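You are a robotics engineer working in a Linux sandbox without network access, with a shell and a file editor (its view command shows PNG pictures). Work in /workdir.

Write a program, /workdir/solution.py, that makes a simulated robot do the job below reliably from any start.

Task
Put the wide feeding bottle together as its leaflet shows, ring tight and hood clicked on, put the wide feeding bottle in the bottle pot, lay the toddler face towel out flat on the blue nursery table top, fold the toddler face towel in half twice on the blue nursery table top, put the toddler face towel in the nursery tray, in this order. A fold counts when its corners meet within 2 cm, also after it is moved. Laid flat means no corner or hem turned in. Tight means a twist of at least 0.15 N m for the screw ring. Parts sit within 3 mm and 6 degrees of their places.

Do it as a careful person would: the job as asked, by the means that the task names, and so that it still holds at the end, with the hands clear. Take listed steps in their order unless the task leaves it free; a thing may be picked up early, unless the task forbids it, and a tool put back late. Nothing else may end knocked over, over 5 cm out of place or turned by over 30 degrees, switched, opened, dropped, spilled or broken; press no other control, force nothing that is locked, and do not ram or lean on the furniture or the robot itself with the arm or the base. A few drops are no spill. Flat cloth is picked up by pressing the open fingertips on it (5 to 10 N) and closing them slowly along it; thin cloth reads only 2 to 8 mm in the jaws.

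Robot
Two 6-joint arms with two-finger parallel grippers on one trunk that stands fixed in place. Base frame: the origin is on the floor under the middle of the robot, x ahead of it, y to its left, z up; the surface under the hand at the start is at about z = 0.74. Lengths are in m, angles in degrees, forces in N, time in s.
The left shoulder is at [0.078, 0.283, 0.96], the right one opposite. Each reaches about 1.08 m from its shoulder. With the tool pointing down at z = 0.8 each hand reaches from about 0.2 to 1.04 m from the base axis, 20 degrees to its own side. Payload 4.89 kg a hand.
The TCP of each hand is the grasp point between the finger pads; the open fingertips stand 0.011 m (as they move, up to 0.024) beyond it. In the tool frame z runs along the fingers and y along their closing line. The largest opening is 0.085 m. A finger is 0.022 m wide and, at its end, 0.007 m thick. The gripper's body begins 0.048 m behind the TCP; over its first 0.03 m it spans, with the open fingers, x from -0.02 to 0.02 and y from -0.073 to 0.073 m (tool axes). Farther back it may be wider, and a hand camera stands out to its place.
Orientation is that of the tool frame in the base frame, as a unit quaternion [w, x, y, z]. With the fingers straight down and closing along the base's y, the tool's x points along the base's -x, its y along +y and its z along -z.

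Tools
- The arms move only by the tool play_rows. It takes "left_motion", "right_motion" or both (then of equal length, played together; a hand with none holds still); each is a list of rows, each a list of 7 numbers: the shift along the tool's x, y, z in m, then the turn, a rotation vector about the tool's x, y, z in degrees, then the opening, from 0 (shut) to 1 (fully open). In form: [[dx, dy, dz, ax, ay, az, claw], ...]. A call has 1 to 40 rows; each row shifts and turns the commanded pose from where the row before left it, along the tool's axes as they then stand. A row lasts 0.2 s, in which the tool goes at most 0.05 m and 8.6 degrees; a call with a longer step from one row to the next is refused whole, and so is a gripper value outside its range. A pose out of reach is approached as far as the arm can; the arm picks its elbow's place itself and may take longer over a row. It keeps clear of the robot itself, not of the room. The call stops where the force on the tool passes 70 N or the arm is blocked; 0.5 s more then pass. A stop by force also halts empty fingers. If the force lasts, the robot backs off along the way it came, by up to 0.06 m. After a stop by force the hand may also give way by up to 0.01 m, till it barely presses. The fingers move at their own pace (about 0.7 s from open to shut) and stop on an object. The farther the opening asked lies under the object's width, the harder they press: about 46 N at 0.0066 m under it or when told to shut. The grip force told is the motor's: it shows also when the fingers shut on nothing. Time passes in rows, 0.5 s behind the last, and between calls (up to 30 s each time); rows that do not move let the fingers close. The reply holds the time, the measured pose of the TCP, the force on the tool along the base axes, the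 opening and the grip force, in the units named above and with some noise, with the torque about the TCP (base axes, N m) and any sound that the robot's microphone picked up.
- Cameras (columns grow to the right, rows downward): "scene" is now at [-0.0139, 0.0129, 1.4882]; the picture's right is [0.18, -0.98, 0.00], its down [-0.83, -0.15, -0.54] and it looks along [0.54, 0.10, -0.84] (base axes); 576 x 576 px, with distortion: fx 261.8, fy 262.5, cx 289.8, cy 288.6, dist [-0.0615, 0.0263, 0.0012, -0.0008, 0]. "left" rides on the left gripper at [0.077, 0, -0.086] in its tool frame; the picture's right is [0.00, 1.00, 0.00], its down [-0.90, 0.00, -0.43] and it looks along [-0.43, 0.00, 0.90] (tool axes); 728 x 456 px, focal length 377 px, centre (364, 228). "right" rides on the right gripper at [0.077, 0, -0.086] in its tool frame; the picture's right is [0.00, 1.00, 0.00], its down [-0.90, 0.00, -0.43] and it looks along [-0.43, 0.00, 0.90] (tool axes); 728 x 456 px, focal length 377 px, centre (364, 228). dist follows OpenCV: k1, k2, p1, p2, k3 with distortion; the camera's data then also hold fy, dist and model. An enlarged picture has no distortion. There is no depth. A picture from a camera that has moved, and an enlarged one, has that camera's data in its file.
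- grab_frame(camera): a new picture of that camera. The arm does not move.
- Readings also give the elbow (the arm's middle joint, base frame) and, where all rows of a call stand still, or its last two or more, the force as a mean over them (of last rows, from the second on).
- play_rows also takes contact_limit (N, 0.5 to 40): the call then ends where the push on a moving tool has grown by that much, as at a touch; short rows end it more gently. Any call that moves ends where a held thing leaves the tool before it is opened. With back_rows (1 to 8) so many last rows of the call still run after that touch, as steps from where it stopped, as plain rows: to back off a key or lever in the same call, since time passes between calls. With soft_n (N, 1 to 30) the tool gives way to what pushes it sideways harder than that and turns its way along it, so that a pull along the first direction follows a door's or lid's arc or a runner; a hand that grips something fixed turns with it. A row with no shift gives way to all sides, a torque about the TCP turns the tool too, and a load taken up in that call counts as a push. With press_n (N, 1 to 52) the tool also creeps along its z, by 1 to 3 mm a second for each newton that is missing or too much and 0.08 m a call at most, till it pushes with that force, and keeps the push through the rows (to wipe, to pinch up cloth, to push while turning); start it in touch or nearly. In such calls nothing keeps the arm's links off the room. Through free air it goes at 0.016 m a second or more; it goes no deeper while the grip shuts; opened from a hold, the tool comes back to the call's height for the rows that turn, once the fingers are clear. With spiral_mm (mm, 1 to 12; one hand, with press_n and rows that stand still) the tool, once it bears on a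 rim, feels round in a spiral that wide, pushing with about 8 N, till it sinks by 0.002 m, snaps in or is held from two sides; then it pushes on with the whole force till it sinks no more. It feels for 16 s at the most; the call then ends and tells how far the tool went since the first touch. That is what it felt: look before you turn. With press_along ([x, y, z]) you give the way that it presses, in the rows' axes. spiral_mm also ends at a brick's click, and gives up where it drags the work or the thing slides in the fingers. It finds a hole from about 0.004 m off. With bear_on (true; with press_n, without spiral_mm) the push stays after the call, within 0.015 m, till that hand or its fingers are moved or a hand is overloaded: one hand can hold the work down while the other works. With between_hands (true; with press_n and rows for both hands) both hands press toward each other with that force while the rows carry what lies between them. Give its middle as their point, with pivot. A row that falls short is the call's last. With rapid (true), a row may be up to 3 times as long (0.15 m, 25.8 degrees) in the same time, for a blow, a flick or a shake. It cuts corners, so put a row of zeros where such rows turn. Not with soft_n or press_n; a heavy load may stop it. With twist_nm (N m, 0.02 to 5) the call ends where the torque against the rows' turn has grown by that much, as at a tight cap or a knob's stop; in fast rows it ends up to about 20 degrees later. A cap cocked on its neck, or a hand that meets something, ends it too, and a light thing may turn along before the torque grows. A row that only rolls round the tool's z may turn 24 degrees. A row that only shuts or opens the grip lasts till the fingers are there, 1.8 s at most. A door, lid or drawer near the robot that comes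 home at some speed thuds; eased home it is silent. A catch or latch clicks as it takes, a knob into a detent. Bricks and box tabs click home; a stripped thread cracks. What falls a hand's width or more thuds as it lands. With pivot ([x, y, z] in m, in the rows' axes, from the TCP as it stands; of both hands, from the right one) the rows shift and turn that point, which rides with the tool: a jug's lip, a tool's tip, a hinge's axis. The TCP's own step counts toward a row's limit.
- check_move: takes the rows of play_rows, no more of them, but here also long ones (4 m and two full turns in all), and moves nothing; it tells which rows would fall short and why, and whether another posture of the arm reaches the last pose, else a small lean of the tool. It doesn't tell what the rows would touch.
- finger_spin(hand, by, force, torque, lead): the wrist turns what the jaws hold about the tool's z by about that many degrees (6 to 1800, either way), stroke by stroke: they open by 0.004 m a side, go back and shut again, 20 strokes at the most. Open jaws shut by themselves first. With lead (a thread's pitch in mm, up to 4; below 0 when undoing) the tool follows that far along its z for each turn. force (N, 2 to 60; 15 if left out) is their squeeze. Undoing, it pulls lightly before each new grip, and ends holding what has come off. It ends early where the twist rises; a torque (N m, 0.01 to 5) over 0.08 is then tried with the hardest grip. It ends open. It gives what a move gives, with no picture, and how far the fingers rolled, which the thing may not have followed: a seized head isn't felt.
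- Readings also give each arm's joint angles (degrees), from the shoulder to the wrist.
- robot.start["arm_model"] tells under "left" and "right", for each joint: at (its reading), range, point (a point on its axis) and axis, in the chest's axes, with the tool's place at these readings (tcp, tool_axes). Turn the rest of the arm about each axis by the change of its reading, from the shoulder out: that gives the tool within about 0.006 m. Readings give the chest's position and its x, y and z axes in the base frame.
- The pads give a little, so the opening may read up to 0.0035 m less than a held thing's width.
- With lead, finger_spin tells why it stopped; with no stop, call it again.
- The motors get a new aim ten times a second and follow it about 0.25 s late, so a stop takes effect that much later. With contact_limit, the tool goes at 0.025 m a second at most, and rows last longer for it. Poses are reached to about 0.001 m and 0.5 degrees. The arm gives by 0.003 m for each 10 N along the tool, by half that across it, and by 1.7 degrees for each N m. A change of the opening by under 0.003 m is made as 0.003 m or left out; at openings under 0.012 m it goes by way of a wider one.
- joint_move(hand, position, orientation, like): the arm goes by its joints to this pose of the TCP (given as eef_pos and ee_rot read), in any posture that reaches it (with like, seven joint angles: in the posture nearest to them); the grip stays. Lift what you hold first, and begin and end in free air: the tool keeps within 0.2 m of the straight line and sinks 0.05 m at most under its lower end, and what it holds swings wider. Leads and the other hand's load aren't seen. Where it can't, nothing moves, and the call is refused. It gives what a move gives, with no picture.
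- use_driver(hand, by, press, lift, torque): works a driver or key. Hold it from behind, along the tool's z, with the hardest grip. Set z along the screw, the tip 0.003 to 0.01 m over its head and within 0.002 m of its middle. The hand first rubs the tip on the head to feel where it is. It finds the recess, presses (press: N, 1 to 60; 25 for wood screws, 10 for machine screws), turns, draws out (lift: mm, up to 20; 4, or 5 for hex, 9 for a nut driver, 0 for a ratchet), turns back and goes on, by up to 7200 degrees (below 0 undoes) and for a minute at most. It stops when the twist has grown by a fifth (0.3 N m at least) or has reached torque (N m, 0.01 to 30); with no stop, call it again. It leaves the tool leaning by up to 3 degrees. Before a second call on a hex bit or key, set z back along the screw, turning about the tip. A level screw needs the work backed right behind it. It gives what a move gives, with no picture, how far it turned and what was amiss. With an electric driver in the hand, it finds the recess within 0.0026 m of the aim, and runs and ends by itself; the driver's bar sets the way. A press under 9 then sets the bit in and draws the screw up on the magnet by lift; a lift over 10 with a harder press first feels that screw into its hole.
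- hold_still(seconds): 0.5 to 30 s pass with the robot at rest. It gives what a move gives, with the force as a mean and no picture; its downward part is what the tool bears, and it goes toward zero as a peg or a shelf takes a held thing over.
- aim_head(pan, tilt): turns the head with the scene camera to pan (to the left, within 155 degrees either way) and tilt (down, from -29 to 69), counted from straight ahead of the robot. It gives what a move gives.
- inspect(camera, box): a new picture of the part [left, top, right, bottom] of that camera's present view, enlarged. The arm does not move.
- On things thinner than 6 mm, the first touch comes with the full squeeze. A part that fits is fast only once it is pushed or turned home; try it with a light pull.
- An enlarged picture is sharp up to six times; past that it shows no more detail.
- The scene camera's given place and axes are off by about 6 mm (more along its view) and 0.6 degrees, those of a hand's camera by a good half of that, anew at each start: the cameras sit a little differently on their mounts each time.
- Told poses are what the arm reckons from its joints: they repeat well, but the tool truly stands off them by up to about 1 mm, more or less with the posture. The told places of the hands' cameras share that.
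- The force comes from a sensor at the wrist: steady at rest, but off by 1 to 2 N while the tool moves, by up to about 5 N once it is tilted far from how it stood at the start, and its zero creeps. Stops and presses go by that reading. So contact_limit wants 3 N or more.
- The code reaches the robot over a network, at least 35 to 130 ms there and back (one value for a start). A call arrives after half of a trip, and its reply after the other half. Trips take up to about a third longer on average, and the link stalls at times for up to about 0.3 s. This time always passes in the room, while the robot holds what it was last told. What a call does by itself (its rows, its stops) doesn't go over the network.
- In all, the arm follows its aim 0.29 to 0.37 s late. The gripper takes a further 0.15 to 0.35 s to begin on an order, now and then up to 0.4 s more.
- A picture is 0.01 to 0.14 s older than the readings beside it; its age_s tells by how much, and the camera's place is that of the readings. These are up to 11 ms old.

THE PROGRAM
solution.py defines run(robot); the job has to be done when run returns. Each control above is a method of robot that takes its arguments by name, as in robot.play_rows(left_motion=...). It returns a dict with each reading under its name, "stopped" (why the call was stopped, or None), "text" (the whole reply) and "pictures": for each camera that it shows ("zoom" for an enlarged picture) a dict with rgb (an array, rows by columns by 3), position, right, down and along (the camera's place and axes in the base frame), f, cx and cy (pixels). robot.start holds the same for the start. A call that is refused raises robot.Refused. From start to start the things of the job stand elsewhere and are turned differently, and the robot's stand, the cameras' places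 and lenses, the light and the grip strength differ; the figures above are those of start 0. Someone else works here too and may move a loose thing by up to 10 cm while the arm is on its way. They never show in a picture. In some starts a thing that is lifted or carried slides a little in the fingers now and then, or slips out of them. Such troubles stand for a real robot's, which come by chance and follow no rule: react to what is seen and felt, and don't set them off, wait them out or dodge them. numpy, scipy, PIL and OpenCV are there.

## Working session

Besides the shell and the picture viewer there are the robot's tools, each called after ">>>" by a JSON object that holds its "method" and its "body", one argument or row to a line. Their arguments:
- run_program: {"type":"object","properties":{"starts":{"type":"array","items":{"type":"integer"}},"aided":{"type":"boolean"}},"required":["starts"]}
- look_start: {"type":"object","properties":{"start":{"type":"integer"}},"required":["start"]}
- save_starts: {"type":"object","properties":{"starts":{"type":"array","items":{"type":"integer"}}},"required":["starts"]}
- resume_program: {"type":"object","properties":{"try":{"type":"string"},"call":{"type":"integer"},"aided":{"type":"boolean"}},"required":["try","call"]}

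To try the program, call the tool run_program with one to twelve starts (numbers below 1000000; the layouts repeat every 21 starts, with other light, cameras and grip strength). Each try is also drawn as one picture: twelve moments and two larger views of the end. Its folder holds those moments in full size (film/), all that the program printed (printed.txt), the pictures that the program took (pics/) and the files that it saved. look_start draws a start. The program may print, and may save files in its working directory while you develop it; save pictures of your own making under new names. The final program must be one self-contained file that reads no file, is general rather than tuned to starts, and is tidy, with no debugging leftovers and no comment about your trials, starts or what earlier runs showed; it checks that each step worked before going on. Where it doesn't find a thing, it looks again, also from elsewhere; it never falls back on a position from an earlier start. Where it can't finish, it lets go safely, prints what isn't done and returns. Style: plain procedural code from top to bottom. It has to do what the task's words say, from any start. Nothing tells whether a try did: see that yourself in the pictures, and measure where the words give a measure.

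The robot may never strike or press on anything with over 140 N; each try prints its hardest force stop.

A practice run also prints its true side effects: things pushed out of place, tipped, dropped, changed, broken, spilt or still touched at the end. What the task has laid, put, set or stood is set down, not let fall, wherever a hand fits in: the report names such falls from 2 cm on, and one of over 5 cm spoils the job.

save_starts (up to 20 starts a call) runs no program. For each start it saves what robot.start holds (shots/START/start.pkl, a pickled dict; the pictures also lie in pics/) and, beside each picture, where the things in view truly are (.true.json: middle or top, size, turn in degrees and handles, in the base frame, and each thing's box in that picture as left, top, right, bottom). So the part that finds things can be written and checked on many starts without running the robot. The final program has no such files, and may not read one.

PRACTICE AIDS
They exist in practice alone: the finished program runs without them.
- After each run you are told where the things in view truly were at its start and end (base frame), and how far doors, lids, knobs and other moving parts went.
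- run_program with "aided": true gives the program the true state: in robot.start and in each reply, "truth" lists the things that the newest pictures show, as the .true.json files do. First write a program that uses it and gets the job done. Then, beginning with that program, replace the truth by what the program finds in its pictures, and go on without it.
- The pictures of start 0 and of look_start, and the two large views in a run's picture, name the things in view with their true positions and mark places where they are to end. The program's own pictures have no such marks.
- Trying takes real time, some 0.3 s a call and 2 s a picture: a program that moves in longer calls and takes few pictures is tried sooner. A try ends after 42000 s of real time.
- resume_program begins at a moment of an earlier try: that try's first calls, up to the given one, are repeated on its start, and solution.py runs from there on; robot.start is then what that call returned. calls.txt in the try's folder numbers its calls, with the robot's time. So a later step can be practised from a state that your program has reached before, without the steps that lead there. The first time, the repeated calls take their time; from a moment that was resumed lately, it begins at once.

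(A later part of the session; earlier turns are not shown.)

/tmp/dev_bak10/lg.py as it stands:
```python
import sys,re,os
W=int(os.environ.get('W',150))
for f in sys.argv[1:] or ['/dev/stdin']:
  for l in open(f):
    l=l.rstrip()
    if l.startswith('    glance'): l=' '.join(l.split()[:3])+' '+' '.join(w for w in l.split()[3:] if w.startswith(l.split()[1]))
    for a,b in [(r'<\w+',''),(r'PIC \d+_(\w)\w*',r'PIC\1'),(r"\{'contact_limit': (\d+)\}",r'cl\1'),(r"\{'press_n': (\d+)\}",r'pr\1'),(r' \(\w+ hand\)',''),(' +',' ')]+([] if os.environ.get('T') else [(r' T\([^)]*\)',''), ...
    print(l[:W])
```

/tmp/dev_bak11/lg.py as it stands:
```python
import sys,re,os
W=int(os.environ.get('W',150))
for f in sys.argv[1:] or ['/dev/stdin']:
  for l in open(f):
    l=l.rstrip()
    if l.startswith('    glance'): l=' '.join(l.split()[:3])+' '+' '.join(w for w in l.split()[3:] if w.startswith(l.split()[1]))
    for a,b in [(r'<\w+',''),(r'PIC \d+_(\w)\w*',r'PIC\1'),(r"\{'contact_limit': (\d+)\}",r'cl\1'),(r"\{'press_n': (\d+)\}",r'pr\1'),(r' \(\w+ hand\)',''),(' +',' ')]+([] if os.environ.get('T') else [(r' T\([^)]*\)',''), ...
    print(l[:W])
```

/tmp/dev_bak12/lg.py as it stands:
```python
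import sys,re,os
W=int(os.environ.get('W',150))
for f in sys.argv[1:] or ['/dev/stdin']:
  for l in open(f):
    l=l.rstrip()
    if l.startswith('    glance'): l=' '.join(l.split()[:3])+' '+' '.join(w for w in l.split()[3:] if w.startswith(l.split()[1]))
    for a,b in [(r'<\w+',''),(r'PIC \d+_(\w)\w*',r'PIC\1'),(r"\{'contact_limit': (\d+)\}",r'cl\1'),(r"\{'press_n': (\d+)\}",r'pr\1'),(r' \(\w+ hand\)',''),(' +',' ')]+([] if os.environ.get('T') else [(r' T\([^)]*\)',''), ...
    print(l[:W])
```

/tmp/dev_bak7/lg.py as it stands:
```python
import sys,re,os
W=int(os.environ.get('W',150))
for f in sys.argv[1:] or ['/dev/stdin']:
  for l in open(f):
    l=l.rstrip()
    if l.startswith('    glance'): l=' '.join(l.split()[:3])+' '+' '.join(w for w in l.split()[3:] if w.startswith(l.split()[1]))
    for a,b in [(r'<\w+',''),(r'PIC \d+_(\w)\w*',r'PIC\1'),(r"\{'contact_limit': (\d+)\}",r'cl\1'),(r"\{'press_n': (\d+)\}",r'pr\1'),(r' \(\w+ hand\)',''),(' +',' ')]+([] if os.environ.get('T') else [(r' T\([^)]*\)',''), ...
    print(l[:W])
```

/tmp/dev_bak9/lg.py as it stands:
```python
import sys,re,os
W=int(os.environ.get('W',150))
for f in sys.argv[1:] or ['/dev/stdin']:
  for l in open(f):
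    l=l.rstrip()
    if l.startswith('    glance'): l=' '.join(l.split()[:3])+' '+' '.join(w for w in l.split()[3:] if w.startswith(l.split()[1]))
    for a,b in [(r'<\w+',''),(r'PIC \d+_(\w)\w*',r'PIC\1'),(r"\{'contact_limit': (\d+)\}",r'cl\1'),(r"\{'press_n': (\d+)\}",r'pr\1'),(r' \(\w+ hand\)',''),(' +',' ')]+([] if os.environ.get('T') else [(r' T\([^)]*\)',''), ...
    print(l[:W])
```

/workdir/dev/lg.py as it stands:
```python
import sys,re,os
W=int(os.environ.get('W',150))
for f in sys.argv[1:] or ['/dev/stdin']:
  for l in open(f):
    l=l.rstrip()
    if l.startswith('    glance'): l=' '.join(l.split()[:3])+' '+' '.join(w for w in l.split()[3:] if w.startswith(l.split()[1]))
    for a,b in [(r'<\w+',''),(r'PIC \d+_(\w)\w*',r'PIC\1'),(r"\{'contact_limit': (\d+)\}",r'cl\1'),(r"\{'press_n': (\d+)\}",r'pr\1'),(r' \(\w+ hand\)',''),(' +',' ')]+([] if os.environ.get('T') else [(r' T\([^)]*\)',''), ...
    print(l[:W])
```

```bash
cd /workdir && ls runs | tail -30; cat dev/tl.sh dev/mk.sh dev/lay.py dev/mock.py
```

```text
024_start29
024_start32
025_start0
025_start13
025_start3
025_start7
026_start0
026_start11
026_start14
026_start20
026_start7
026_start9
027_start1
027_start10
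027_start16
027_start2
027_start5
028_start12
028_start14
028_start15
028_start17
028_start19
028_start8
029_start15
030_start15
031_start15
032_start15
033_start15
034_start15
035_start15
#!/bin/bash
# brief towel log
for d in "$@"; do echo "=== $d"; W=${W:-165} python3 /workdir/dev/lg.py $d/log.txt | sed -E 's/ (bottle|sleeve|vent|teat|ring|hood|pot)\([^)]*\)//g' | sed -n '/CLEARED\|BOTTLE DONE/,/Traceback/p' | grep -v -E "^#[0-9]+ PIC.$|survey|hover|park|pinch:|look:|PIC[lr] |change_hands:|take_diagonal:|box_of|let_go:|draw_taut:|lay_flat:|towel_place|pinch_middle:" | awk '/lowest_tip \(/{l=$0;next} /take_lowest_tip:/{if(l!=""){print $1,$2,"tip",$4,$5; l=""}; next} {print}'; done
#!/bin/bash
cd /workdir; cat "$@" > solution.py; python3 -m py_compile solution.py
"""true layouts as PLACE/SCENE, and a drawing of them"""
import sys,numpy as np,cv2
sys.path.insert(0,'/workdir/dev'); import data
G={}
for f in 's1_head s2_vision s3_move s4_bottle s5a_cloth s5b_towel s5c_fold'.split(): exec(open(f'/workdir/dev/{f}.py').read(),G)
def load(sid):
    T=data.all_truth(sid); P=G['PLACE']; P.clear(); S=G['SCENE']
    top=T['blue nursery table top']['top']; S['edge']=np.array([top[0]-.365,0,0])
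    for n,k in(('nursery tray','tray'),('small towel basket','basket'),('bottle pot','pot')): P[k]=np.r_[T[n]['centre'][:2],T[n]['yaw']]
    l=T.get('bottle leaflet') or dict(centre=[top[0]+0.2,top[1]],yaw=-90); y=l['yaw']+90
    P['leaflet']=np.r_[l['centre'][:2]-0.0965*G['heading'](y),y]
    S['middle']=(P['tray'][:2]+P['basket'][:2])/2-(.04,0)
def px(p): p=np.asarray(p); return np.int32(np.stack([(0.7-p[...,1])*250,(1.0-p[...,0])*250],-1))
def draw(sid):
    load(sid); P=G['PLACE']; im=np.full((215,350,3),255,np.uint8); box=np.array([[-1,-1],[1,-1],[1,1],[-1,1]]); e=G['SCENE']['edge'][0]
    cv2.fillPoly(im,[px([[e,.7],[e,-.7],[1,-.7],[1,.7]])],(240,220,200))
    for k,c in(('tray',(120,120,120)),('basket',(0,150,0)),('leaflet',(0,0,0))): cv2.polylines(im,[px(P[k][:2]+G['turned'](box*G['OBLONG'][k][:2],P[k][2]))],1,c,2)
    cv2.circle(im,tuple(map(int,px(P['pot'][:2]))),10,(150,0,150),-1); cv2.putText(im,f'{sid} e{e:.2f}',(2,14),0,.5,(0,0,0),1)
    return im
def sheet(ims,cols,out):
    ims=ims+[np.zeros_like(ims[0])]*(-len(ims)%cols); cv2.imwrite(out,np.vstack([np.hstack(ims[i:i+cols]) for i in range(0,len(ims),cols)]))
if __name__=='__main__':
    ims=[]
    for s in range(21):
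        im=draw(s); m,y,r,_=G['towel_place'](.265,.332); box=np.array([[-1,-1],[1,-1],[1,1],[-1,1]])
        cv2.polylines(im,[px(m+G['turned'](box*[.1325,.166],y))],1,(0,160,220),1); cv2.putText(im,f'{r*1000:.0f}',(300,14),0,.5,(0,0,0),1); ims.append(im)
    sheet(ims,5,'/tmp/a.png')
"""crude stand-in for the robot (kinematics, flat-colour pictures, toy grips), to catch crashes and bad rows before a real try"""
import sys,pickle,json,copy,os,importlib.util,numpy as np,cv2
from scipy.spatial.transform import Rotation as Rot
sys.path.insert(0,'/workdir/dev'); import kin,data
class Refused(Exception): pass
N=dict(bottle='wide feeding bottle',sleeve='grip sleeve',vent='air vent',teat='amber teat',ring='screw ring',hood='teat hood',pot='bottle pot')
READS=dict(bottle=.036,sleeve=.027,vent=.0352,teat=.017,ring=.049,hood=.049); SEAT=dict(sleeve=.011,vent=.0925,teat=.11,ring=.1,hood=.107)
def col(m,h): a,b=m.HUES[h]; k=1.3 if h in('white','beige','yellow') else 1; return (105*np.exp(a)*k*0.8,128*k*0.8,140*np.exp(b)*k*0.8)
class Mock:
    Refused=Refused
    def __init__(s,sid,m):
        s.m=m; s.prof=copy.deepcopy(m.ROUND); s.start=pickle.load(open(f'/workdir/shots/{sid}/start.pkl','rb')); s.t=0; s.n=0; s.sid=sid
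        s.T=data.all_truth(sid); s.th={k:np.r_[s.T[v]['centre'][:2],0.] for k,v in N.items()}; s.on=[]; s.held={}; s.tw=0
        s.front=s.T['blue nursery table top']['top']
        s.leaf=s.T.get('bottle leaflet') or dict(centre=[s.front[0]+0.2,s.front[1]],yaw=-90)
        s.P={h:np.array(s.start[h+'_eef_pos']) for h in('left','right')}
        s.R={h:Rot.from_quat(np.roll(s.start[h+'_ee_rot'],-1)).as_matrix() for h in s.P}; s.o={h:0.085 for h in s.P}
        s.q={h:np.array(s.start[h+'_joint angles']) for h in s.P}
        c=np.array(s.T['toddler face towel']['centre'][:2]); s.towel=c+np.array([[-.07,-.07],[.07,-.07],[.07,.07],[-.07,.07]])
    def rep(s,**k):
        d={a:b for a,b in s.start.items() if a!='pictures'}; d['pictures']={}; d['time']=s.t; d['text']='time: 0'; s.n+=1
        for h in s.P:
            d[h+'_eef_pos']=s.P[h].tolist(); d[h+'_ee_rot']=np.roll(Rot.from_matrix(s.R[h]).as_quat(),1).tolist(); d[h+'_opening']=s.o[h]; d[h+'_joint angles']=s.q[h].tolist()
        d.update(k); return d
    def grip(s,h,w):
        if h in s.held:
            k,_=s.held[h]
            if w<=s.o[h]+0.002: return
            del s.held[h]
            if k in SEAT and k not in s.on:
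                if np.linalg.norm(s.th[k][:2]-s.th['bottle'][:2])<0.005: s.on.append(k)
                else: s.th[k][2]=0
        s.o[h]=w
        for k in ['hood','ring','bottle','sleeve','vent','teat']:
            if k in s.on and k in('sleeve','vent','teat'): continue
            p=s.th[k]
            if np.linalg.norm(p[:2]-s.P[h][:2])<0.012 and w<READS[k] and 0<s.P[h][2]-.74-p[2]<s.prof[k][-1][0]+0.02 and s.R[h][2,2]<-0.9:
                s.held[h]=(k,s.P[h][2]-.74-p[2]); s.o[h]=READS[k]; return
        S=s.stack()
        if 'tighten_ring' in S and h=='left' and w<0.05: s.o[h]=0.05
        elif w<0.004 and (s.P[h][2]<0.83 or s.cloth.get(h) or 'take_lowest_tip' in S):
            if not s.cloth.get(h): s.hang=.2 if 'pinch_middle' in S else .385; s.t0=s.t
            s.o[h]=0.009 if 'put_in_tray' in S or 'fold_across' in S else 0.004; s.cloth[h]=True
        else:
            if s.cloth.get(h) and w>0.03 and s.t>s.last+2:
                s.last=s.t; T=s.towel
                if 'lay_flat' in S: m,y=s.m.towel_place()[:2]; f=s.m.heading(y); u=s.m.heading(y+90); m=m+.1325*f; s.towel=np.array([m+u*.166,m-u*.166,m-u*.166-f*.265,m+u*.166-f*.265])
                if 'fold_lengthwise' in S: s.towel=np.array([(T[0]+T[3])/2,(T[1]+T[2])/2,T[2],T[3]]); s.part=None
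                if 'fold_across' in S: s.towel=np.array([(T[0]+T[1])/2,T[1],T[2],(T[2]+T[3])/2]); s.part=None
                if 'lay_folded' in S: s.towel=T-T.mean(0)+s.T['nursery tray']['centre'][:2]
            s.cloth[h]=False
    def stack(s):
        f=sys._getframe(); out=[]
        while f: out.append(f.f_code.co_name); f=f.f_back
        return out
    stage=0; last=0
    cloth={}
    def play_rows(s,left_motion=None,right_motion=None,rapid=False,**k):
        if left_motion and right_motion: assert len(left_motion)==len(right_motion)
        stop=None; text=''; json.dumps([left_motion,right_motion,k]); assert not(rapid and k.get('press_n'))
        for h,m in(('left',left_motion),('right',right_motion)):
            if not m: continue
            assert 1<=len(m)<=40; worst=0; bad=0
            for r in m:
                r=np.array(r); f=3 if rapid else 1
                assert np.linalg.norm(r[:3])<=0.05*f and 0<=r[6]<=1,r
                assert np.linalg.norm(r[3:6])<=(24 if np.abs(r[[0,1,3,4]]).max()<1e-6 and abs(r[2])<3e-4 and not rapid else 8.6*f),r
                s.P[h]=s.P[h]+s.R[h]@r[:3]; s.R[h]=s.R[h]@Rot.from_rotvec(r[3:6],degrees=True).as_matrix(); s.grip(h,r[6]*0.085)
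                s.q[h],e=kin.ik(h,s.q[h],s.P[h],s.R[h]); bad=bad if worst>0.002 else (s.P[h].round(3),s.q[h].round()); worst=max(worst,e)
                if 'contact_limit' in k: s.t+=max(0,np.linalg.norm(r[:3])/0.025-0.2)
                if h in s.held:
                    n,hold=s.held[h]; base=SEAT[n] if n in s.on or n in SEAT and np.linalg.norm(s.P[h][:2]-s.th['bottle'][:2])<0.005 else 0
                    if 'contact_limit' in k and s.P[h][2]<.74+hold+base: s.P[h][2]=.74+hold+base; stop="touch; the commanded pose now lies on the row's line"
                    s.th[n]=np.r_[s.P[h][:2],s.P[h][2]-.74-hold]
                    if k.get('press_n') and n in('ring','hood') and n not in s.on and base: s.on.append(n); text='heard: snap'*(n=='hood')
                    if n in s.on: s.th['bottle']=s.th[n]-[0,0,SEAT[n]]
                for n in s.on: s.th[n]=s.th['bottle']+[0,0,SEAT[n]]
                d=s.th['bottle'][:2]-s.th['pot'][:2]
                if s.th['bottle'][2]<0.03 and 0.005<np.linalg.norm(d)<0.03: s.th['pot'][:2]+=d*(1-0.005/np.linalg.norm(d))
                if stop: break
            if k.get('press_n'):
                if h not in s.held: s.P[h][2]=0.766; s.grip(h,m[-1][6]*0.085)
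                s.P[h][2]-=0.00044*k['press_n']*0
                s.sink={**getattr(s,'sink',{}),h:0.00044*k['press_n']}
            if worst>0.002:
                s.q[h]=kin.walk(h,s.P[h],s.R[h])[0]; sys.stderr.write(f'{s.sid}: call {s.n} {h} out of reach {worst:.3f} {bad}\n')
        if k.get('contact_limit')==3 and left_motion and right_motion:
            m=(s.P['left']+s.P['right'])/2; u=s.P['left']-m; u*=(0.19 if 'take_long_hem' in s.stack() else 0.15)/np.linalg.norm(u); s.P['left']=m+u; s.P['right']=m-u; stop='touch; measured'
        if 'twist_nm' in k:
            s.tw+=1; stop='torque; the commanded pose is now the measured one' if s.tw in(1,3) else None
        s.t+=0.2*len(left_motion or right_motion)+0.7
        r=s.rep(stopped=stop,text=text)
        for h in s.P: r[h+'_contact_force']=[0,0,k.get('press_n',0)]
        for h,d in getattr(s,'sink',{}).items(): s.P[h][2]-=d
        s.sink={}
        return r
    def draw(s,p,size):
        m=s.m; im=np.zeros((*size,3),np.uint8); im[:]=col(m,'beige'); a=np.linspace(0,6.283,40)
        def fill(pts,h,hull=True):
            u=np.vstack([m.pixels(p,xy,.74+z) for xy,z in pts]); u=np.round(np.clip(u,-2e4,2e4)*8).astype(np.int32); cv2.fillPoly(im,[cv2.convexHull(u) if hull else u],col(m,h),8,3)
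        box=np.array([[-1,-1],[1,-1],[1,1],[-1,1]]); fine=np.vstack([np.linspace(box[i],box[(i+1)%4],20) for i in range(4)])
        if 'dist' in p or p['f']>400: fill([(s.front[:2]+fine*[.365,.67],0)],'table',False)
        else: im[:]=col(m,'table')
        y=s.leaf['yaw']+90; foot=s.leaf['centre'][:2]-0.0965*m.heading(y)
        for z0,z1 in((0,.06),(.06,.12)): fill([(foot+m.turned([[z/2,-.21],[z/2,.21]],y),z) for z in(z0,z1)],'white')
        for n,h,k in(('nursery tray','white','tray'),('small towel basket','green','basket')):
            t=s.T[n]; fill([(t['centre'][:2]+m.turned(box*t['size'][:2]/2,t['yaw']),z) for z in(0,t['size'][2])],h)
        S=s.stack(); T=s.towel
        if 'take_long_hem' in S and all(s.cloth.values()):
            L,R=s.P['left'][:2],s.P['right'][:2]; u=m.unit(L-R); f=-m.across(u); c=(L+R)/2
            T=s.towel=np.array([L,R,c-.047*u-.17*f,c-.13*f,c+.047*u-.17*f])
        if 'fold_gauge' in S:
            if 'fold_across' in S: T=np.array([(T[0]+T[1])/2,T[1],T[2],(T[2]+T[3])/2])
            else: x=(s.P['left'][:2]+s.P['right'][:2]-T[2]-T[3])/2@m.unit(T[0]-T[3]); k=.5+(x-.042)/2/.265; T=np.array([T[3]+k*(T[0]-T[3]),T[2]+k*(T[1]-T[2]),T[2],T[3]])
        if 'take_lowest_tip' in S:
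            s.cloth={h:s.cloth.get(h) for h in s.P}; P=s.P[[h for h in s.P if s.cloth[h]][0]]; C=P[:2]+.05*np.c_[np.cos(a),np.sin(a)]
            fill([(P[None,:2],P[2]-.74),(C,P[2]-.74-s.hang+.06),(P[None,:2]+.02,P[2]-.74-s.hang)],'yellow')
        else: fill([(np.vstack([np.linspace(T[i-1],T[i],8) for i in range(len(T))]),0.003)],'yellow',False)
        for n in sorted(s.th,key=lambda n:(s.th[n][2]>0,s.th[n][2]-1e-3*np.linalg.norm(s.th[n][:2]-p['position'][:2]))):
            C=[(s.th[n][:2]+r*np.c_[np.cos(a),np.sin(a)],h+s.th[n][2]) for h,r in s.prof[n]]
            for A,B in zip(C,C[1:]): fill([A,B],dict(bottle='beige',sleeve='green',vent='blue',teat='yellow',ring='pink',hood='white',pot='purple')[n])
        return dict(p,rgb=im)
    def cam(s,c):
        p=dict(s.start['pictures'][c])
        if c!='scene': R=s.R[c]; p.update(position=s.P[c]+R@[.077,0,-.086],right=R[:,1],down=R@[-.9028,0,-.43],along=R@[-.43,0,.9028])
        return p
    def grab_frame(s,camera): s.t+=.1; p=s.cam(camera); return dict(pictures={camera:s.draw(p,p['rgb'].shape[:2])},truth=[dict(name=v,centre=[*s.th[k][:2],.76],tilt=0,foot_top_z=s.T[v]['foot_top_z']) for k,v in N.items()])
    def inspect(s,camera,box):
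        json.dumps(box); p=s.cam(camera); p.pop('dist',0); p.pop('fy',0); k=576/(box[2]-box[0]); assert 0<=box[0]<box[2]<=728 and 0<=box[1]<box[3]<=576,box
        p.update(f=p['f']*k,cx=(p['cx']-box[0])*k,cy=(p['cy']-box[1])*k); return dict(pictures={'zoom':s.draw(p,(576,576))})
    def hold_still(s,seconds): s.t+=seconds+0.5; return s.rep()
if __name__=='__main__':
    for sid in sys.argv[1:]:
        os.system(f'rm -rf /tmp/mock/{sid}'); os.makedirs(f'/tmp/mock/{sid}'); os.chdir(f'/tmp/mock/{sid}')
        sp=importlib.util.spec_from_file_location('sol','/workdir/solution.py'); m=importlib.util.module_from_spec(sp); sp.loader.exec_module(m)
        m.camera_shift=lambda *a:np.zeros(3); r=Mock(int(sid),m); m.run(r); print(sid,'done',r.n,'calls',round(r.t),'s',r.on,flush=True)
```

```bash
cd /workdir && dev/tl.sh runs/028_start12 | cut -c1-200 | head -70
```

```text
=== runs/028_start12
BOTTLE DONE
 look_at_towel area 0.0264 (446,391|136) (456,357|115) (500,293|75) (571,290|83) (598,337|178) (625,396|157) (626,426|148) (635,425|24) (643,472|101) (510,468|158) (
 look_at_towel area 0.0240 (426,375|135) (439,335|106) (478,280|72) (548,278|82) (571,324|42) (598,379|167) (600,410|148) (606,407|24) (616,452|98) (465,456|109)
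#220 428s tip R(645.9,32.2,1277.1) o2.9
 change_hands length 0.170
#232 448s tip L(518.6,-52.4,1121.6) o4.0
 change_hands length 0.316
#245 464s tip R(612.4,1.8,1092.8) o2.3
 take_diagonal => True
 draw_taut 0.438
#248 478s draw_out:1346 L(553.9,229.4,818.8) o4.0 F0 R(554,-177.7,820.7) o2.3 F-0.4
#249 PICs towel (425,5,744) (554,-196,812) (432,47,746) (554,247,820) open 0.34
 corner_below d(-4.9,-16.9) 100
#259 PICs towel (421,-6,745) (554,-196,811) (462,58,783) (642,180,743) open 0.48
 pinch_corners => True
 draw_taut 0.292
#263 PICs towel (460,-134,936) (486,-138,1160) (486,186,1173) (482,195,931) open 0.13
#264 508s draw_out:1346 L(589.3,169.5,778.7) o3.6 F-0.1 R(588.5,-116.8,779.6) o2.3 F-0.7
#267 PICs towel (358,-138,744) (618,-149,743) (629,184,743) (366,198,743) open 1.0
 look_at_towel area 0.0895 (357,-135|91) (617,-145|91) (627,186|97) (365,199|90)
 fold_lengthwise => None
 look_at_towel area 0.0895 (357,-136|91) (616,-146|91) (628,185|97) (364,199|90)
 corner_below d(3.4,-1.5) 90
 corner_below d(1.3,-2.3) 94
#280 PICs towel (398,-136,760) (604,-152,743) (618,185,743) (409,190,760) open 0.86
 pinch_corners => True
 draw_taut 0.308
#284 PICs towel (484,-142,1151) (493,-148,929) (511,188,925) (486,194,1151) open 0.09
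#285 540s draw_out:1346 L(590.2,177.5,780.5) o4.0 F-0.3 R(588.4,-124.3,780) o6.5 F-0.3
#288 PICs towel (630,-141,743) (368,-147,743) (363,191,746) (628,193,749) open 1.0
 look_at_towel area 0.0904 (367,-145|93) (629,-136|97) (630,196|86) (361,192|95)
 fold_lengthwise => None
 look_at_towel area 0.0904 (367,-145|93) (629,-136|95) (629,196|85) (363,193|96)
 pinch_corners => False
 look_at_towel area 0.0904 (368,-145|93) (628,-137|95) (629,196|84) (362,192|95)
 fold_lengthwise => None
 look_at_towel area 0.0904 (367,-145|93) (629,-136|96) (630,196|84) (361,191|94)
 pinch_corners => False
 look_at_towel area 0.0904 (367,-145|93) (629,-136|96) (629,196|84) (362,192|96)
 fold_lengthwise => None
 look_at_towel area 0.0904 (367,-145|93) (629,-136|95) (629,196|84) (362,192|96)
 pinch_corners => False
 look_at_towel area 0.0904 (367,-145|93) (628,-137|96) (629,196|85) (362,192|95)
 fold_lengthwise => None
 look_at_towel area 0.0904 (367,-145|93) (628,-137|97) (629,196|85) (362,192|95)
 pinch_corners => False
 look_at_towel area 0.0904 (367,-145|93) (629,-136|95) (628,197|84) (363,193|96)
 fold_lengthwise => None
 look_at_towel area 0.0904 (367,-145|93) (629,-136|95) (630,195|85) (362,192|95)
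 pinch_corners => False
 look_at_towel area 0.0904 (367,-145|93) (629,-136|96) (630,195|85) (361,191|95)
 fold_lengthwise => None
 look_at_towel area 0.0904 (368,-145|93) (628,-137|96) (629,196|84) (362,192|96)
 pinch_corners => False
 look_at_towel area 0.0904 (368,-145|93) (628,-137|95) (629,196|84) (362,192|95)
 fold_lengthwise => None
GIVEUP the towel is not folded in the tray
END wall 4014
```

```bash
cd /workdir && grep -n "survey\|way_aside\|BOTTLE DONE\|GIVEUP" runs/028_start12/log.txt | cut -c1-260 | head -12; grep -n "survey\|way_aside\|BOTTLE DONE\|GIVEUP" runs/028_start8/log.txt | cut -c1-260 | head -12; W=150 python3 dev/lg.py runs/028_start12/log.txt | sed -n '1,/BOTTLE DONE/p' | grep -E "^#[0-9]+ [0-9]+s" | awk '{print $2,$3}' | sed -E 's/:[0-9]+//' | awk '{n=split($2,a,"<"); k=a[n]; if(k!=p){printf "%s %s | ", $1,k; p=k}}' | cut -c1-3000
```

```text
1:#1 2s park:380<survey<begin L(450.3,519.9,1060) o85.1 F(-0.4,-0.2,-0.3) R(449.6,-519.2,1059.1) o85.1 F(0.8,0.1,-0.7)  
3:#3 PIC 003_s_survey_begin
4:    survey leaflet(768,62) tray(638,-304) basket(532,364) bottle(638,88) sleeve(378,141) vent(543,60) teat(488,182) ring(598,-58) hood(438,44) pot(409,-265)
234:    way_aside => False
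236:BOTTLE DONE
237:#197 393s park:380<survey<look_at_towel R(449.1,-519.5,1060.8) o75.2 F(1.1,0.2,-0.5)  
239:    survey leaflet(766,59) tray(636,-307) basket(530,361) pot(410,-269)
243:    survey leaflet(766,59) tray(636,-307) basket(530,361) pot(410,-267)
325:#266 513s park:380<survey<look_at_towel L(451.7,520.6,1057.5) o50.4 F(0.5,0.3,-0.2) R(450.2,-519.8,1059.8) o49.7 F(1.2,0.8,-0.5)  
327:    survey leaflet(766,59) tray(636,-307) basket(530,361) pot(410,-267)
332:    survey leaflet(766,59) tray(636,-307) basket(530,361) pot(410,-269)
356:#287 545s park:380<survey<look_at_towel L(451.9,520,1060.5) o50.0 F(0.1,-0.3,-0.7) R(449.9,-519.6,1060.2) o50.0 F(0.9,0.4,-0.1)  
1:#1 2s park:380<survey<begin L(449.2,520.2,1059.9) o85.3 F(0.5,0,0.2) R(449.6,-519.5,1059.2) o85.3 F(-0.3,0.9,0.2)  
3:#3 PIC 003_s_survey_begin
4:    survey leaflet(760,108) tray(540,-296) basket(540,398) bottle(543,74) sleeve(537,204) vent(627,-62) teat(698,66) ring(352,-61) hood(457,-92) pot(388,24)
187:GIVEUP the bottle did not go into the pot
190:#153 291s park:380<survey<look_at_towel R(447.8,-520.3,1059.2) o84.7 F(-0.6,-0.1,-0.4)  
192:#155 PIC 155_s_survey_look_at_towel
193:    survey leaflet(761,109) tray(541,-295) basket(541,399) pot(389,27) bottle(387,26)
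197:#158 PIC 158_s_survey_look_at_towel
198:    survey leaflet(761,109) tray(541,-295) basket(541,399) pot(389,27) bottle(384,26)
279:#223 414s park:380<survey<look_at_towel L(449.3,521,1061.1) o49.6 F(0.4,0.9,-0.1) R(447.4,-519.2,1058.8) o50.0 F(-0.8,0.9,-0.4)  
281:#225 PIC 225_s_survey_look_at_towel
282:    survey leaflet(761,109) tray(541,-295) basket(541,399) pot(389,27) bottle(555,-643)
2s park | 6s travel | 7s close_on | 14s carry | 15s set_down | 20s release | 21s travel | 22s close_on | 32s release | 34s travel | 36s close_on | 48s carry | 50s mount_sleeve | 58s release | 60s travel | 62s close_on | 71s release | 73s travel | 75s close_on | 87s carry | 89s lower_to_seat | 93s release | 96s travel | 98s close_on | 112s carry | 114s lower_to_seat | 120s rock | 122s lower_to_seat | 122s line_up | 124s lower_to_seat | 128s rock | 130s lower_to_seat | 131s line_up | 132s lower_to_seat | 136s rock | 138s lower_to_seat | 139s line_up | 141s lower_to_seat | 146s rock | 147s lower_to_seat | 148s line_up | 149s lower_to_seat | 154s rock | 155s lower_to_seat | 156s line_up | 157s lower_to_seat | 162s rock | 163s lower_to_seat | 164s line_up | 166s lower_to_seat | 170s rock | 171s lower_to_seat | 172s line_up | 174s lower_to_seat | 178s rock | 179s lower_to_seat | 180s line_up | 182s lower_to_seat | 186s rock | 187s lower_to_seat | 188s take_back | 192s carry | 193s set_down | 198s release | 200s travel | 202s close_on | 212s release | 214s travel | 216s close_on | 228s carry | 230s line_up | 231s lower_to_seat | 236s release | 238s travel | 239s close_on | 251s release | 253s travel | 254s close_on | 259s line_up | 262s close_on | 269s carry | 273s lower_to_seat | 279s rock | 281s start_ring | 286s tighten_ring | 298s turn_ring | 313s reseat_ring | 319s turn_ring | 346s tighten_ring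 | 348s park | 351s tighten_ring | 356s release | 358s travel | 359s close_on | 372s carry | 375s lower_to_seat | 378s mount_hood | 384s carry | 385s put_in_pot | 392s release | 
```

```bash
cd /workdir && W=170 python3 dev/lg.py runs/028_start12/log.txt | sed -n '1,/BOTTLE DONE/p' | awk '/ 9[0-9]s /{f=1} f' | cut -c1-175 | head -150
```

```text
#55 91s lower_to_seat:699 R(440.2,-122.8,866.9) o35.3 F0.2 cl4 row 8: touch
#56 93s release:562 R(440,-122.8,925) o55.3 F-0.3
#57 PICr vent(440,-123,843,0)
 find_near vent 0.95 d(-0.5,-0.5)
#58 96s travel:389 R(487.8,176.6,925) o50.0 F0.1
#59 PICr
glance teat True teat(491,176)
#60 98s close_on:610 R(490.4,176.3,825.1) o50.0 F-0.3
#61 101s close_on:611 R(490.4,176.5,774.4) o50.0 F0.3 cl6
#62 PICr
 find_near teat 0.95 d(0.5,2.5)
#63 103s close_on:618 R(490.3,176.5,774.2) o21.2 F0.2
#64 107s close_on:620 R(490.1,176.6,774.1) o17.3 F0.7
#65 112s carry:573 R(439.9,-122.7,922.9) o15.1 F0
#66 PICr teat(440,-123,904,0)
 find_near bottle 0.63 d(-0.5,-0.5)
#67 114s lower_to_seat:696 R(440,-123.2,902.8) o15.1 F0.3 cl4
#68 116s lower_to_seat:699 R(440.3,-123.2,892.2) o15.1 F0.7 cl4 row 6: touch
#69 120s rock:689 R(440.7,-123.5,892.2) o15.1 F3.3 {'press_n': 5, 'pivot': [0, 0, 0.03410000000000002]}
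#70 122s lower_to_seat:708 R(440.5,-123.3,896) o15.1 F0.2
#71 122s line_up:366 R(441.6,-123.1,896.1) o15.1 F0
#72 124s lower_to_seat:699 R(442,-123.1,892) o15.1 F-0.3 cl4 row 4: touch
#73 128s rock:689 R(441.5,-123.2,892) o15.1 F1.9 {'press_n': 5, 'pivot': [0, 0, 0.03410000000000002]}
#74 130s lower_to_seat:708 R(441.3,-123.1,896.1) o15.1 F0
#75 131s line_up:366 R(440.3,-122.1,896.1) o15.1 F0.3
#76 132s lower_to_seat:699 R(440.5,-122,892.1) o15.1 F0.5 cl4 row 4: touch
#77 136s rock:689 R(440.9,-121.5,892.1) o15.1 F4.3 {'press_n': 5, 'pivot': [0, 0, 0.03410000000000002]}
#78 138s lower_to_seat:708 R(439.7,-121.7,896) o15.1 F-0.4
#79 139s line_up:366 R(439.8,-122.5,895.8) o15.1 F-0.2
#80 140s line_up:366 R(438.8,-123.7,896) o15.1 F-0.1
#81 141s lower_to_seat:699 R(438.9,-123.5,892.1) o15.1 F0.3 cl4 row 4: touch
#82 146s rock:689 R(438.8,-123.6,892.1) o15.1 F4.5 {'press_n': 5, 'pivot': [0, 0, 0.03410000000000002]}
#83 147s lower_to_seat:708 R(439,-123.8,896.5) o15.1 F-0.4
#84 148s line_up:366 R(440,-123.6,896.4) o15.1 F0.4
#85 149s lower_to_seat:699 R(439.9,-123.9,892.2) o15.1 F0.2 cl4 row 4: touch
#86 154s rock:689 R(440.5,-124.2,892.3) o15.1 F3.4 {'press_n': 5, 'pivot': [0, 0, 0.03410000000000002]}
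#87 155s lower_to_seat:708 R(440.2,-124.1,895.8) o15.1 F0.1
#88 156s line_up:366 R(441.2,-121.7,896) o15.1 F0.3
#89 157s lower_to_seat:699 R(441.8,-121.7,892.1) o15.1 F-0.4 cl4 row 4: touch
#90 162s rock:689 R(442,-121.7,892.3) o15.1 F4.1 {'press_n': 5, 'pivot': [0, 0, 0.03410000000000002]}
#91 163s lower_to_seat:708 R(441.7,-121.7,896) o15.1 F-0.6
#92 164s line_up:366 R(438.8,-121.7,896.2) o15.1 F0
#93 166s lower_to_seat:699 R(439.2,-121.4,892.4) o15.1 F0.2 cl4 row 4: touch
#94 170s rock:689 R(438.5,-121.6,892.8) o15.1 F2.7 {'press_n': 5, 'pivot': [0, 0, 0.03410000000000002]}
#95 171s lower_to_seat:708 R(438.4,-121.6,896.6) o15.1 F-0.7
#96 172s line_up:366 R(438.5,-124.7,896.5) o15.1 F0.3
#97 174s lower_to_seat:699 R(438.9,-124.3,892.4) o15.1 F0.2 cl4 row 4: touch
#98 178s rock:689 R(439,-124.7,892.4) o15.1 F4.8 {'press_n': 5, 'pivot': [0, 0, 0.03410000000000002]}
#99 179s lower_to_seat:708 R(438.7,-125,896.3) o15.1 F-0.7
#100 180s line_up:366 R(441.8,-124.8,896.6) o15.1 F-0.3
#101 182s lower_to_seat:699 R(441.6,-124.9,892.5) o15.1 F-0.4 cl4 row 4: touch
#102 186s rock:689 R(442.5,-124,892.5) o15.1 F2.9 {'press_n': 5, 'pivot': [0, 0, 0.03410000000000002]}
#103 187s lower_to_seat:708 R(442,-124.2,896.3) o15.1 F-0.1
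#104 188s take_back:728 R(441.8,-124.4,919.1) o15.1 F0
#105 192s carry:573 R(553.4,46.7,923.8) o15.1 F-0.4
#106 193s set_down:586 R(553,46.4,805.2) o14.8 F-0.3
#107 196s set_down:587 R(553.2,46,779.4) o14.8 F0.4 cl4 row 9: touch
#108 198s release:562 R(552.6,45.8,924.7) o70.4 F-0.8
#109 200s travel:389 R(440.5,-123.3,944.6) o74.9 F-0.4
#110 PICr teat(553,46,760,0)
glance bottle True bottle(440,-122)
#111 202s close_on:610 R(439.4,-122.1,878.3) o74.3 F0
#112 203s close_on:611 R(440.1,-122.3,849.8) o74.3 F-0.1 cl6
#113 PICr
 find_near bottle 0.87 d(-0.5,-1)
#114 205s close_on:618 R(440.1,-122.2,850) o36.0 F0
#115 210s close_on:620 R(440,-122.9,849.6) o36.0 F0
#116 212s release:562 R(440.2,-122.8,924.4) o74.0 F-0.5
#117 214s travel:389 R(552,45.4,924.3) o50.0 F0
#118 PICr
glance teat True teat(552,47)
#119 216s close_on:610 R(552.1,47,824.2) o49.7 F-0.1
#120 219s close_on:611 R(552.4,47.3,774) o49.7 F0.4 cl6
#121 PICr
 find_near teat 0.94 d(-1.5,-1)
#122 221s close_on:618 R(552.4,47.3,774) o21.2 F-0.1
#123 225s close_on:620 R(552.2,47.1,774.3) o16.7 F1.1
#124 228s carry:573 R(440.2,-123.3,922.9) o16.7 F-0.2
#125 PICr teat(440,-123,909,1)
 find_near bottle 0.62 d(-1,-1)
#126 230s line_up:366 R(440.4,-122.2,922.9) o16.7 F0
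#127 231s lower_to_seat:696 R(440.3,-122.2,902.6) o16.7 F-0.4 cl4
#128 233s lower_to_seat:699 R(440.8,-122,887.8) o16.7 F1.4 cl4 row 8: touch
#129 236s release:562 R(440.3,-122,925) o55.3 F0
#130 PICr teat(440,-123,870,0)
 find_near teat 0.92 d(-1,-3)
#131 238s travel:389 R(440.5,-122.3,945) o74.3 F-0.7
#132 PICr
glance bottle True bottle(440,-122)
#133 239s close_on:610 R(439.6,-121.8,914.9) o74.3 F0.2
#134 242s close_on:611 R(440.1,-121.7,853.9) o74.3 F0.3 cl6
#135 PICr
 find_near bottle 0.50 d(0,-0.5)
#136 244s close_on:618 R(440.1,-121.7,854) o36.0 F0.2
#137 249s close_on:620 R(440,-121.7,854.1) o36.0 F0.5
#138 251s release:562 R(440,-121.9,925.2) o74.0 F0
#139 253s travel:389 R(595.8,-62.9,925.2) o70.0 F-0.2
#140 PICr
glance ring True ring(596,-62)
#141 254s close_on:610 R(596.3,-62.4,825.5) o70.0 F0.4
#142 258s close_on:611 R(596.6,-62.5,763.2) o70.0 F0.8 cl6
#143 PICr
 find_near ring 0.90 d(-2,-0.5)
#144 259s line_up:366 R(596.5,-62.6,761.2) o70.0 F0.4
#145 260s line_up:366 R(596.4,-62.4,762) o70.0 F0.1
#146 262s close_on:618 R(596.5,-62.3,762.1) o50.4 F0.3
#147 266s close_on:620 R(596.5,-62.3,762.3) o50.4 F-0.1
#148 269s carry:573 R(440.2,-122.1,947.4) o50.4 F-0.2
#149 PICr ring(440,-122,936,0)
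 find_near bottle 0.63 d(-1,-1.5)
#150 273s lower_to_seat:696 R(440.3,-121.6,882.6) o50.4 F-0.3 cl4
#151 274s lower_to_seat:699 R(440.3,-121.6,875.2) o50.4 F-0.4 cl4 row 5: touch
#152 279s rock:689 R(440.4,-121.7,862.3) o50.0 F0.3 {'press_n': 5, 'pivot': [0, 0, 0.022299999999999986]}
#153 281s start_ring:792 R(440.4,-121.4,860.8) o50.0 F7.4 pr8
#154 PICr ring(440,-122,849,1)
 find_near sleeve 0.48 d(2.5,0.5)
#155 283s start_ring:795 R(440,-122,880.9) o50.0 F-0.9
#156 PICr bottle(441,-122,813,1) sleeve(441,-123,787,1) vent(440,-123,864,1) teat(440,-122,890,1) ring(440,-122,870,1)
 find_near sleeve 0.50 d(2,0)
#157 286s tighten_ring:839 R(550,-49.8,1039.3) o50.0 F-1
#158 289s tighten_ring:842 L(511.4,92.5,1045.7) o85.1 F-1.2
#159 292s tighten_ring:843 L(549.7,-49.7,980) o50.4 F-1.1
#160 298s turn_ring:812 R(550.2,-50.6,1039.1) o49.1 F-0.3
#161 299s turn_ring:814 R(550,-50.5,1039) o49.1 F0.8 {'twist_nm': 0.25} row 4: the torque grew by the amount asked
#162 304s turn_ring:812 R(550,-50.8,1039.3) o49.1 F-0.2
#163 308s turn_ring:814 R(550,-50.3,1042.2) o49.1 F-0.3
#164 313s reseat_ring:826 R(549.4,-50.8,1040.8) o49.1 F1.7
#165 315s reseat_ring:827 R(550,-50.4,1037.4) o48.8 F3.3 pr4
#166 319s turn_ring:812 R(550.2,-50.4,1036.2) o50.4 F0.7
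#167 324s turn_ring:814 R(549.8,-50.5,1034.1) o50.4 F0.3 {'twist_nm': 0.25}
#168 330s turn_ring:812 R(550,-50.7,1033.8) o48.8 F-0.3
#169 335s turn_ring:814 R(550,-50.7,1031.6) o48.8 F1 {'twist_nm': 0.25}
#170 341s turn_ring:812 R(550,-50.7,1031.6) o50.4 F1
#171 343s turn_ring:814 R(549.9,-51.1,1030.2) o49.1 F2 {'twist_nm': 0.25} row 11: the torque grew by the amount asked
#172 346s tighten_ring:854 L(513.4,93.8,1045) o84.8 F-1.4
#173 348s park:380 L(459.7,521.4,1057.2) o84.8 F0
#174 351s tighten_ring:856 R(440.3,-122,882.3) o49.1 F-0.2
#175 354s tighten_ring:857 R(440.6,-121.7,852.8) o49.1 F1.4 cl4 row 10: touch
#176 356s release:562 R(439.9,-122.2,925.4) o70.0 F-0.2
#177 PICr bottle(441,-122,792,0) sleeve(440,-123,767,0) vent(441,-123,843,0) teat(441,-123,870,0) ring(441,-122,845,0)
 find_near ring 0.80 d(-2,0)
#178 358s travel:389 R(436.3,39.5,925.5) o70.0 F-0.2
#179 PICr
glance hood True hood(437,40)
#180 359s close_on:610 R(436.7,39.5,824.5) o70.0 F-0.5
#181 362s close_on:611 R(436.5,39.6,774) o70.0 F0 cl6
#182 PICr
 find_near hood 0.80 d(-3.5,-0.5)
#183 364s close_on:618 R(436.5,39.7,774.2) o50.8 F0
#184 368s close_on:620 R(436.4,39.6,774.2) o50.8 F0
```

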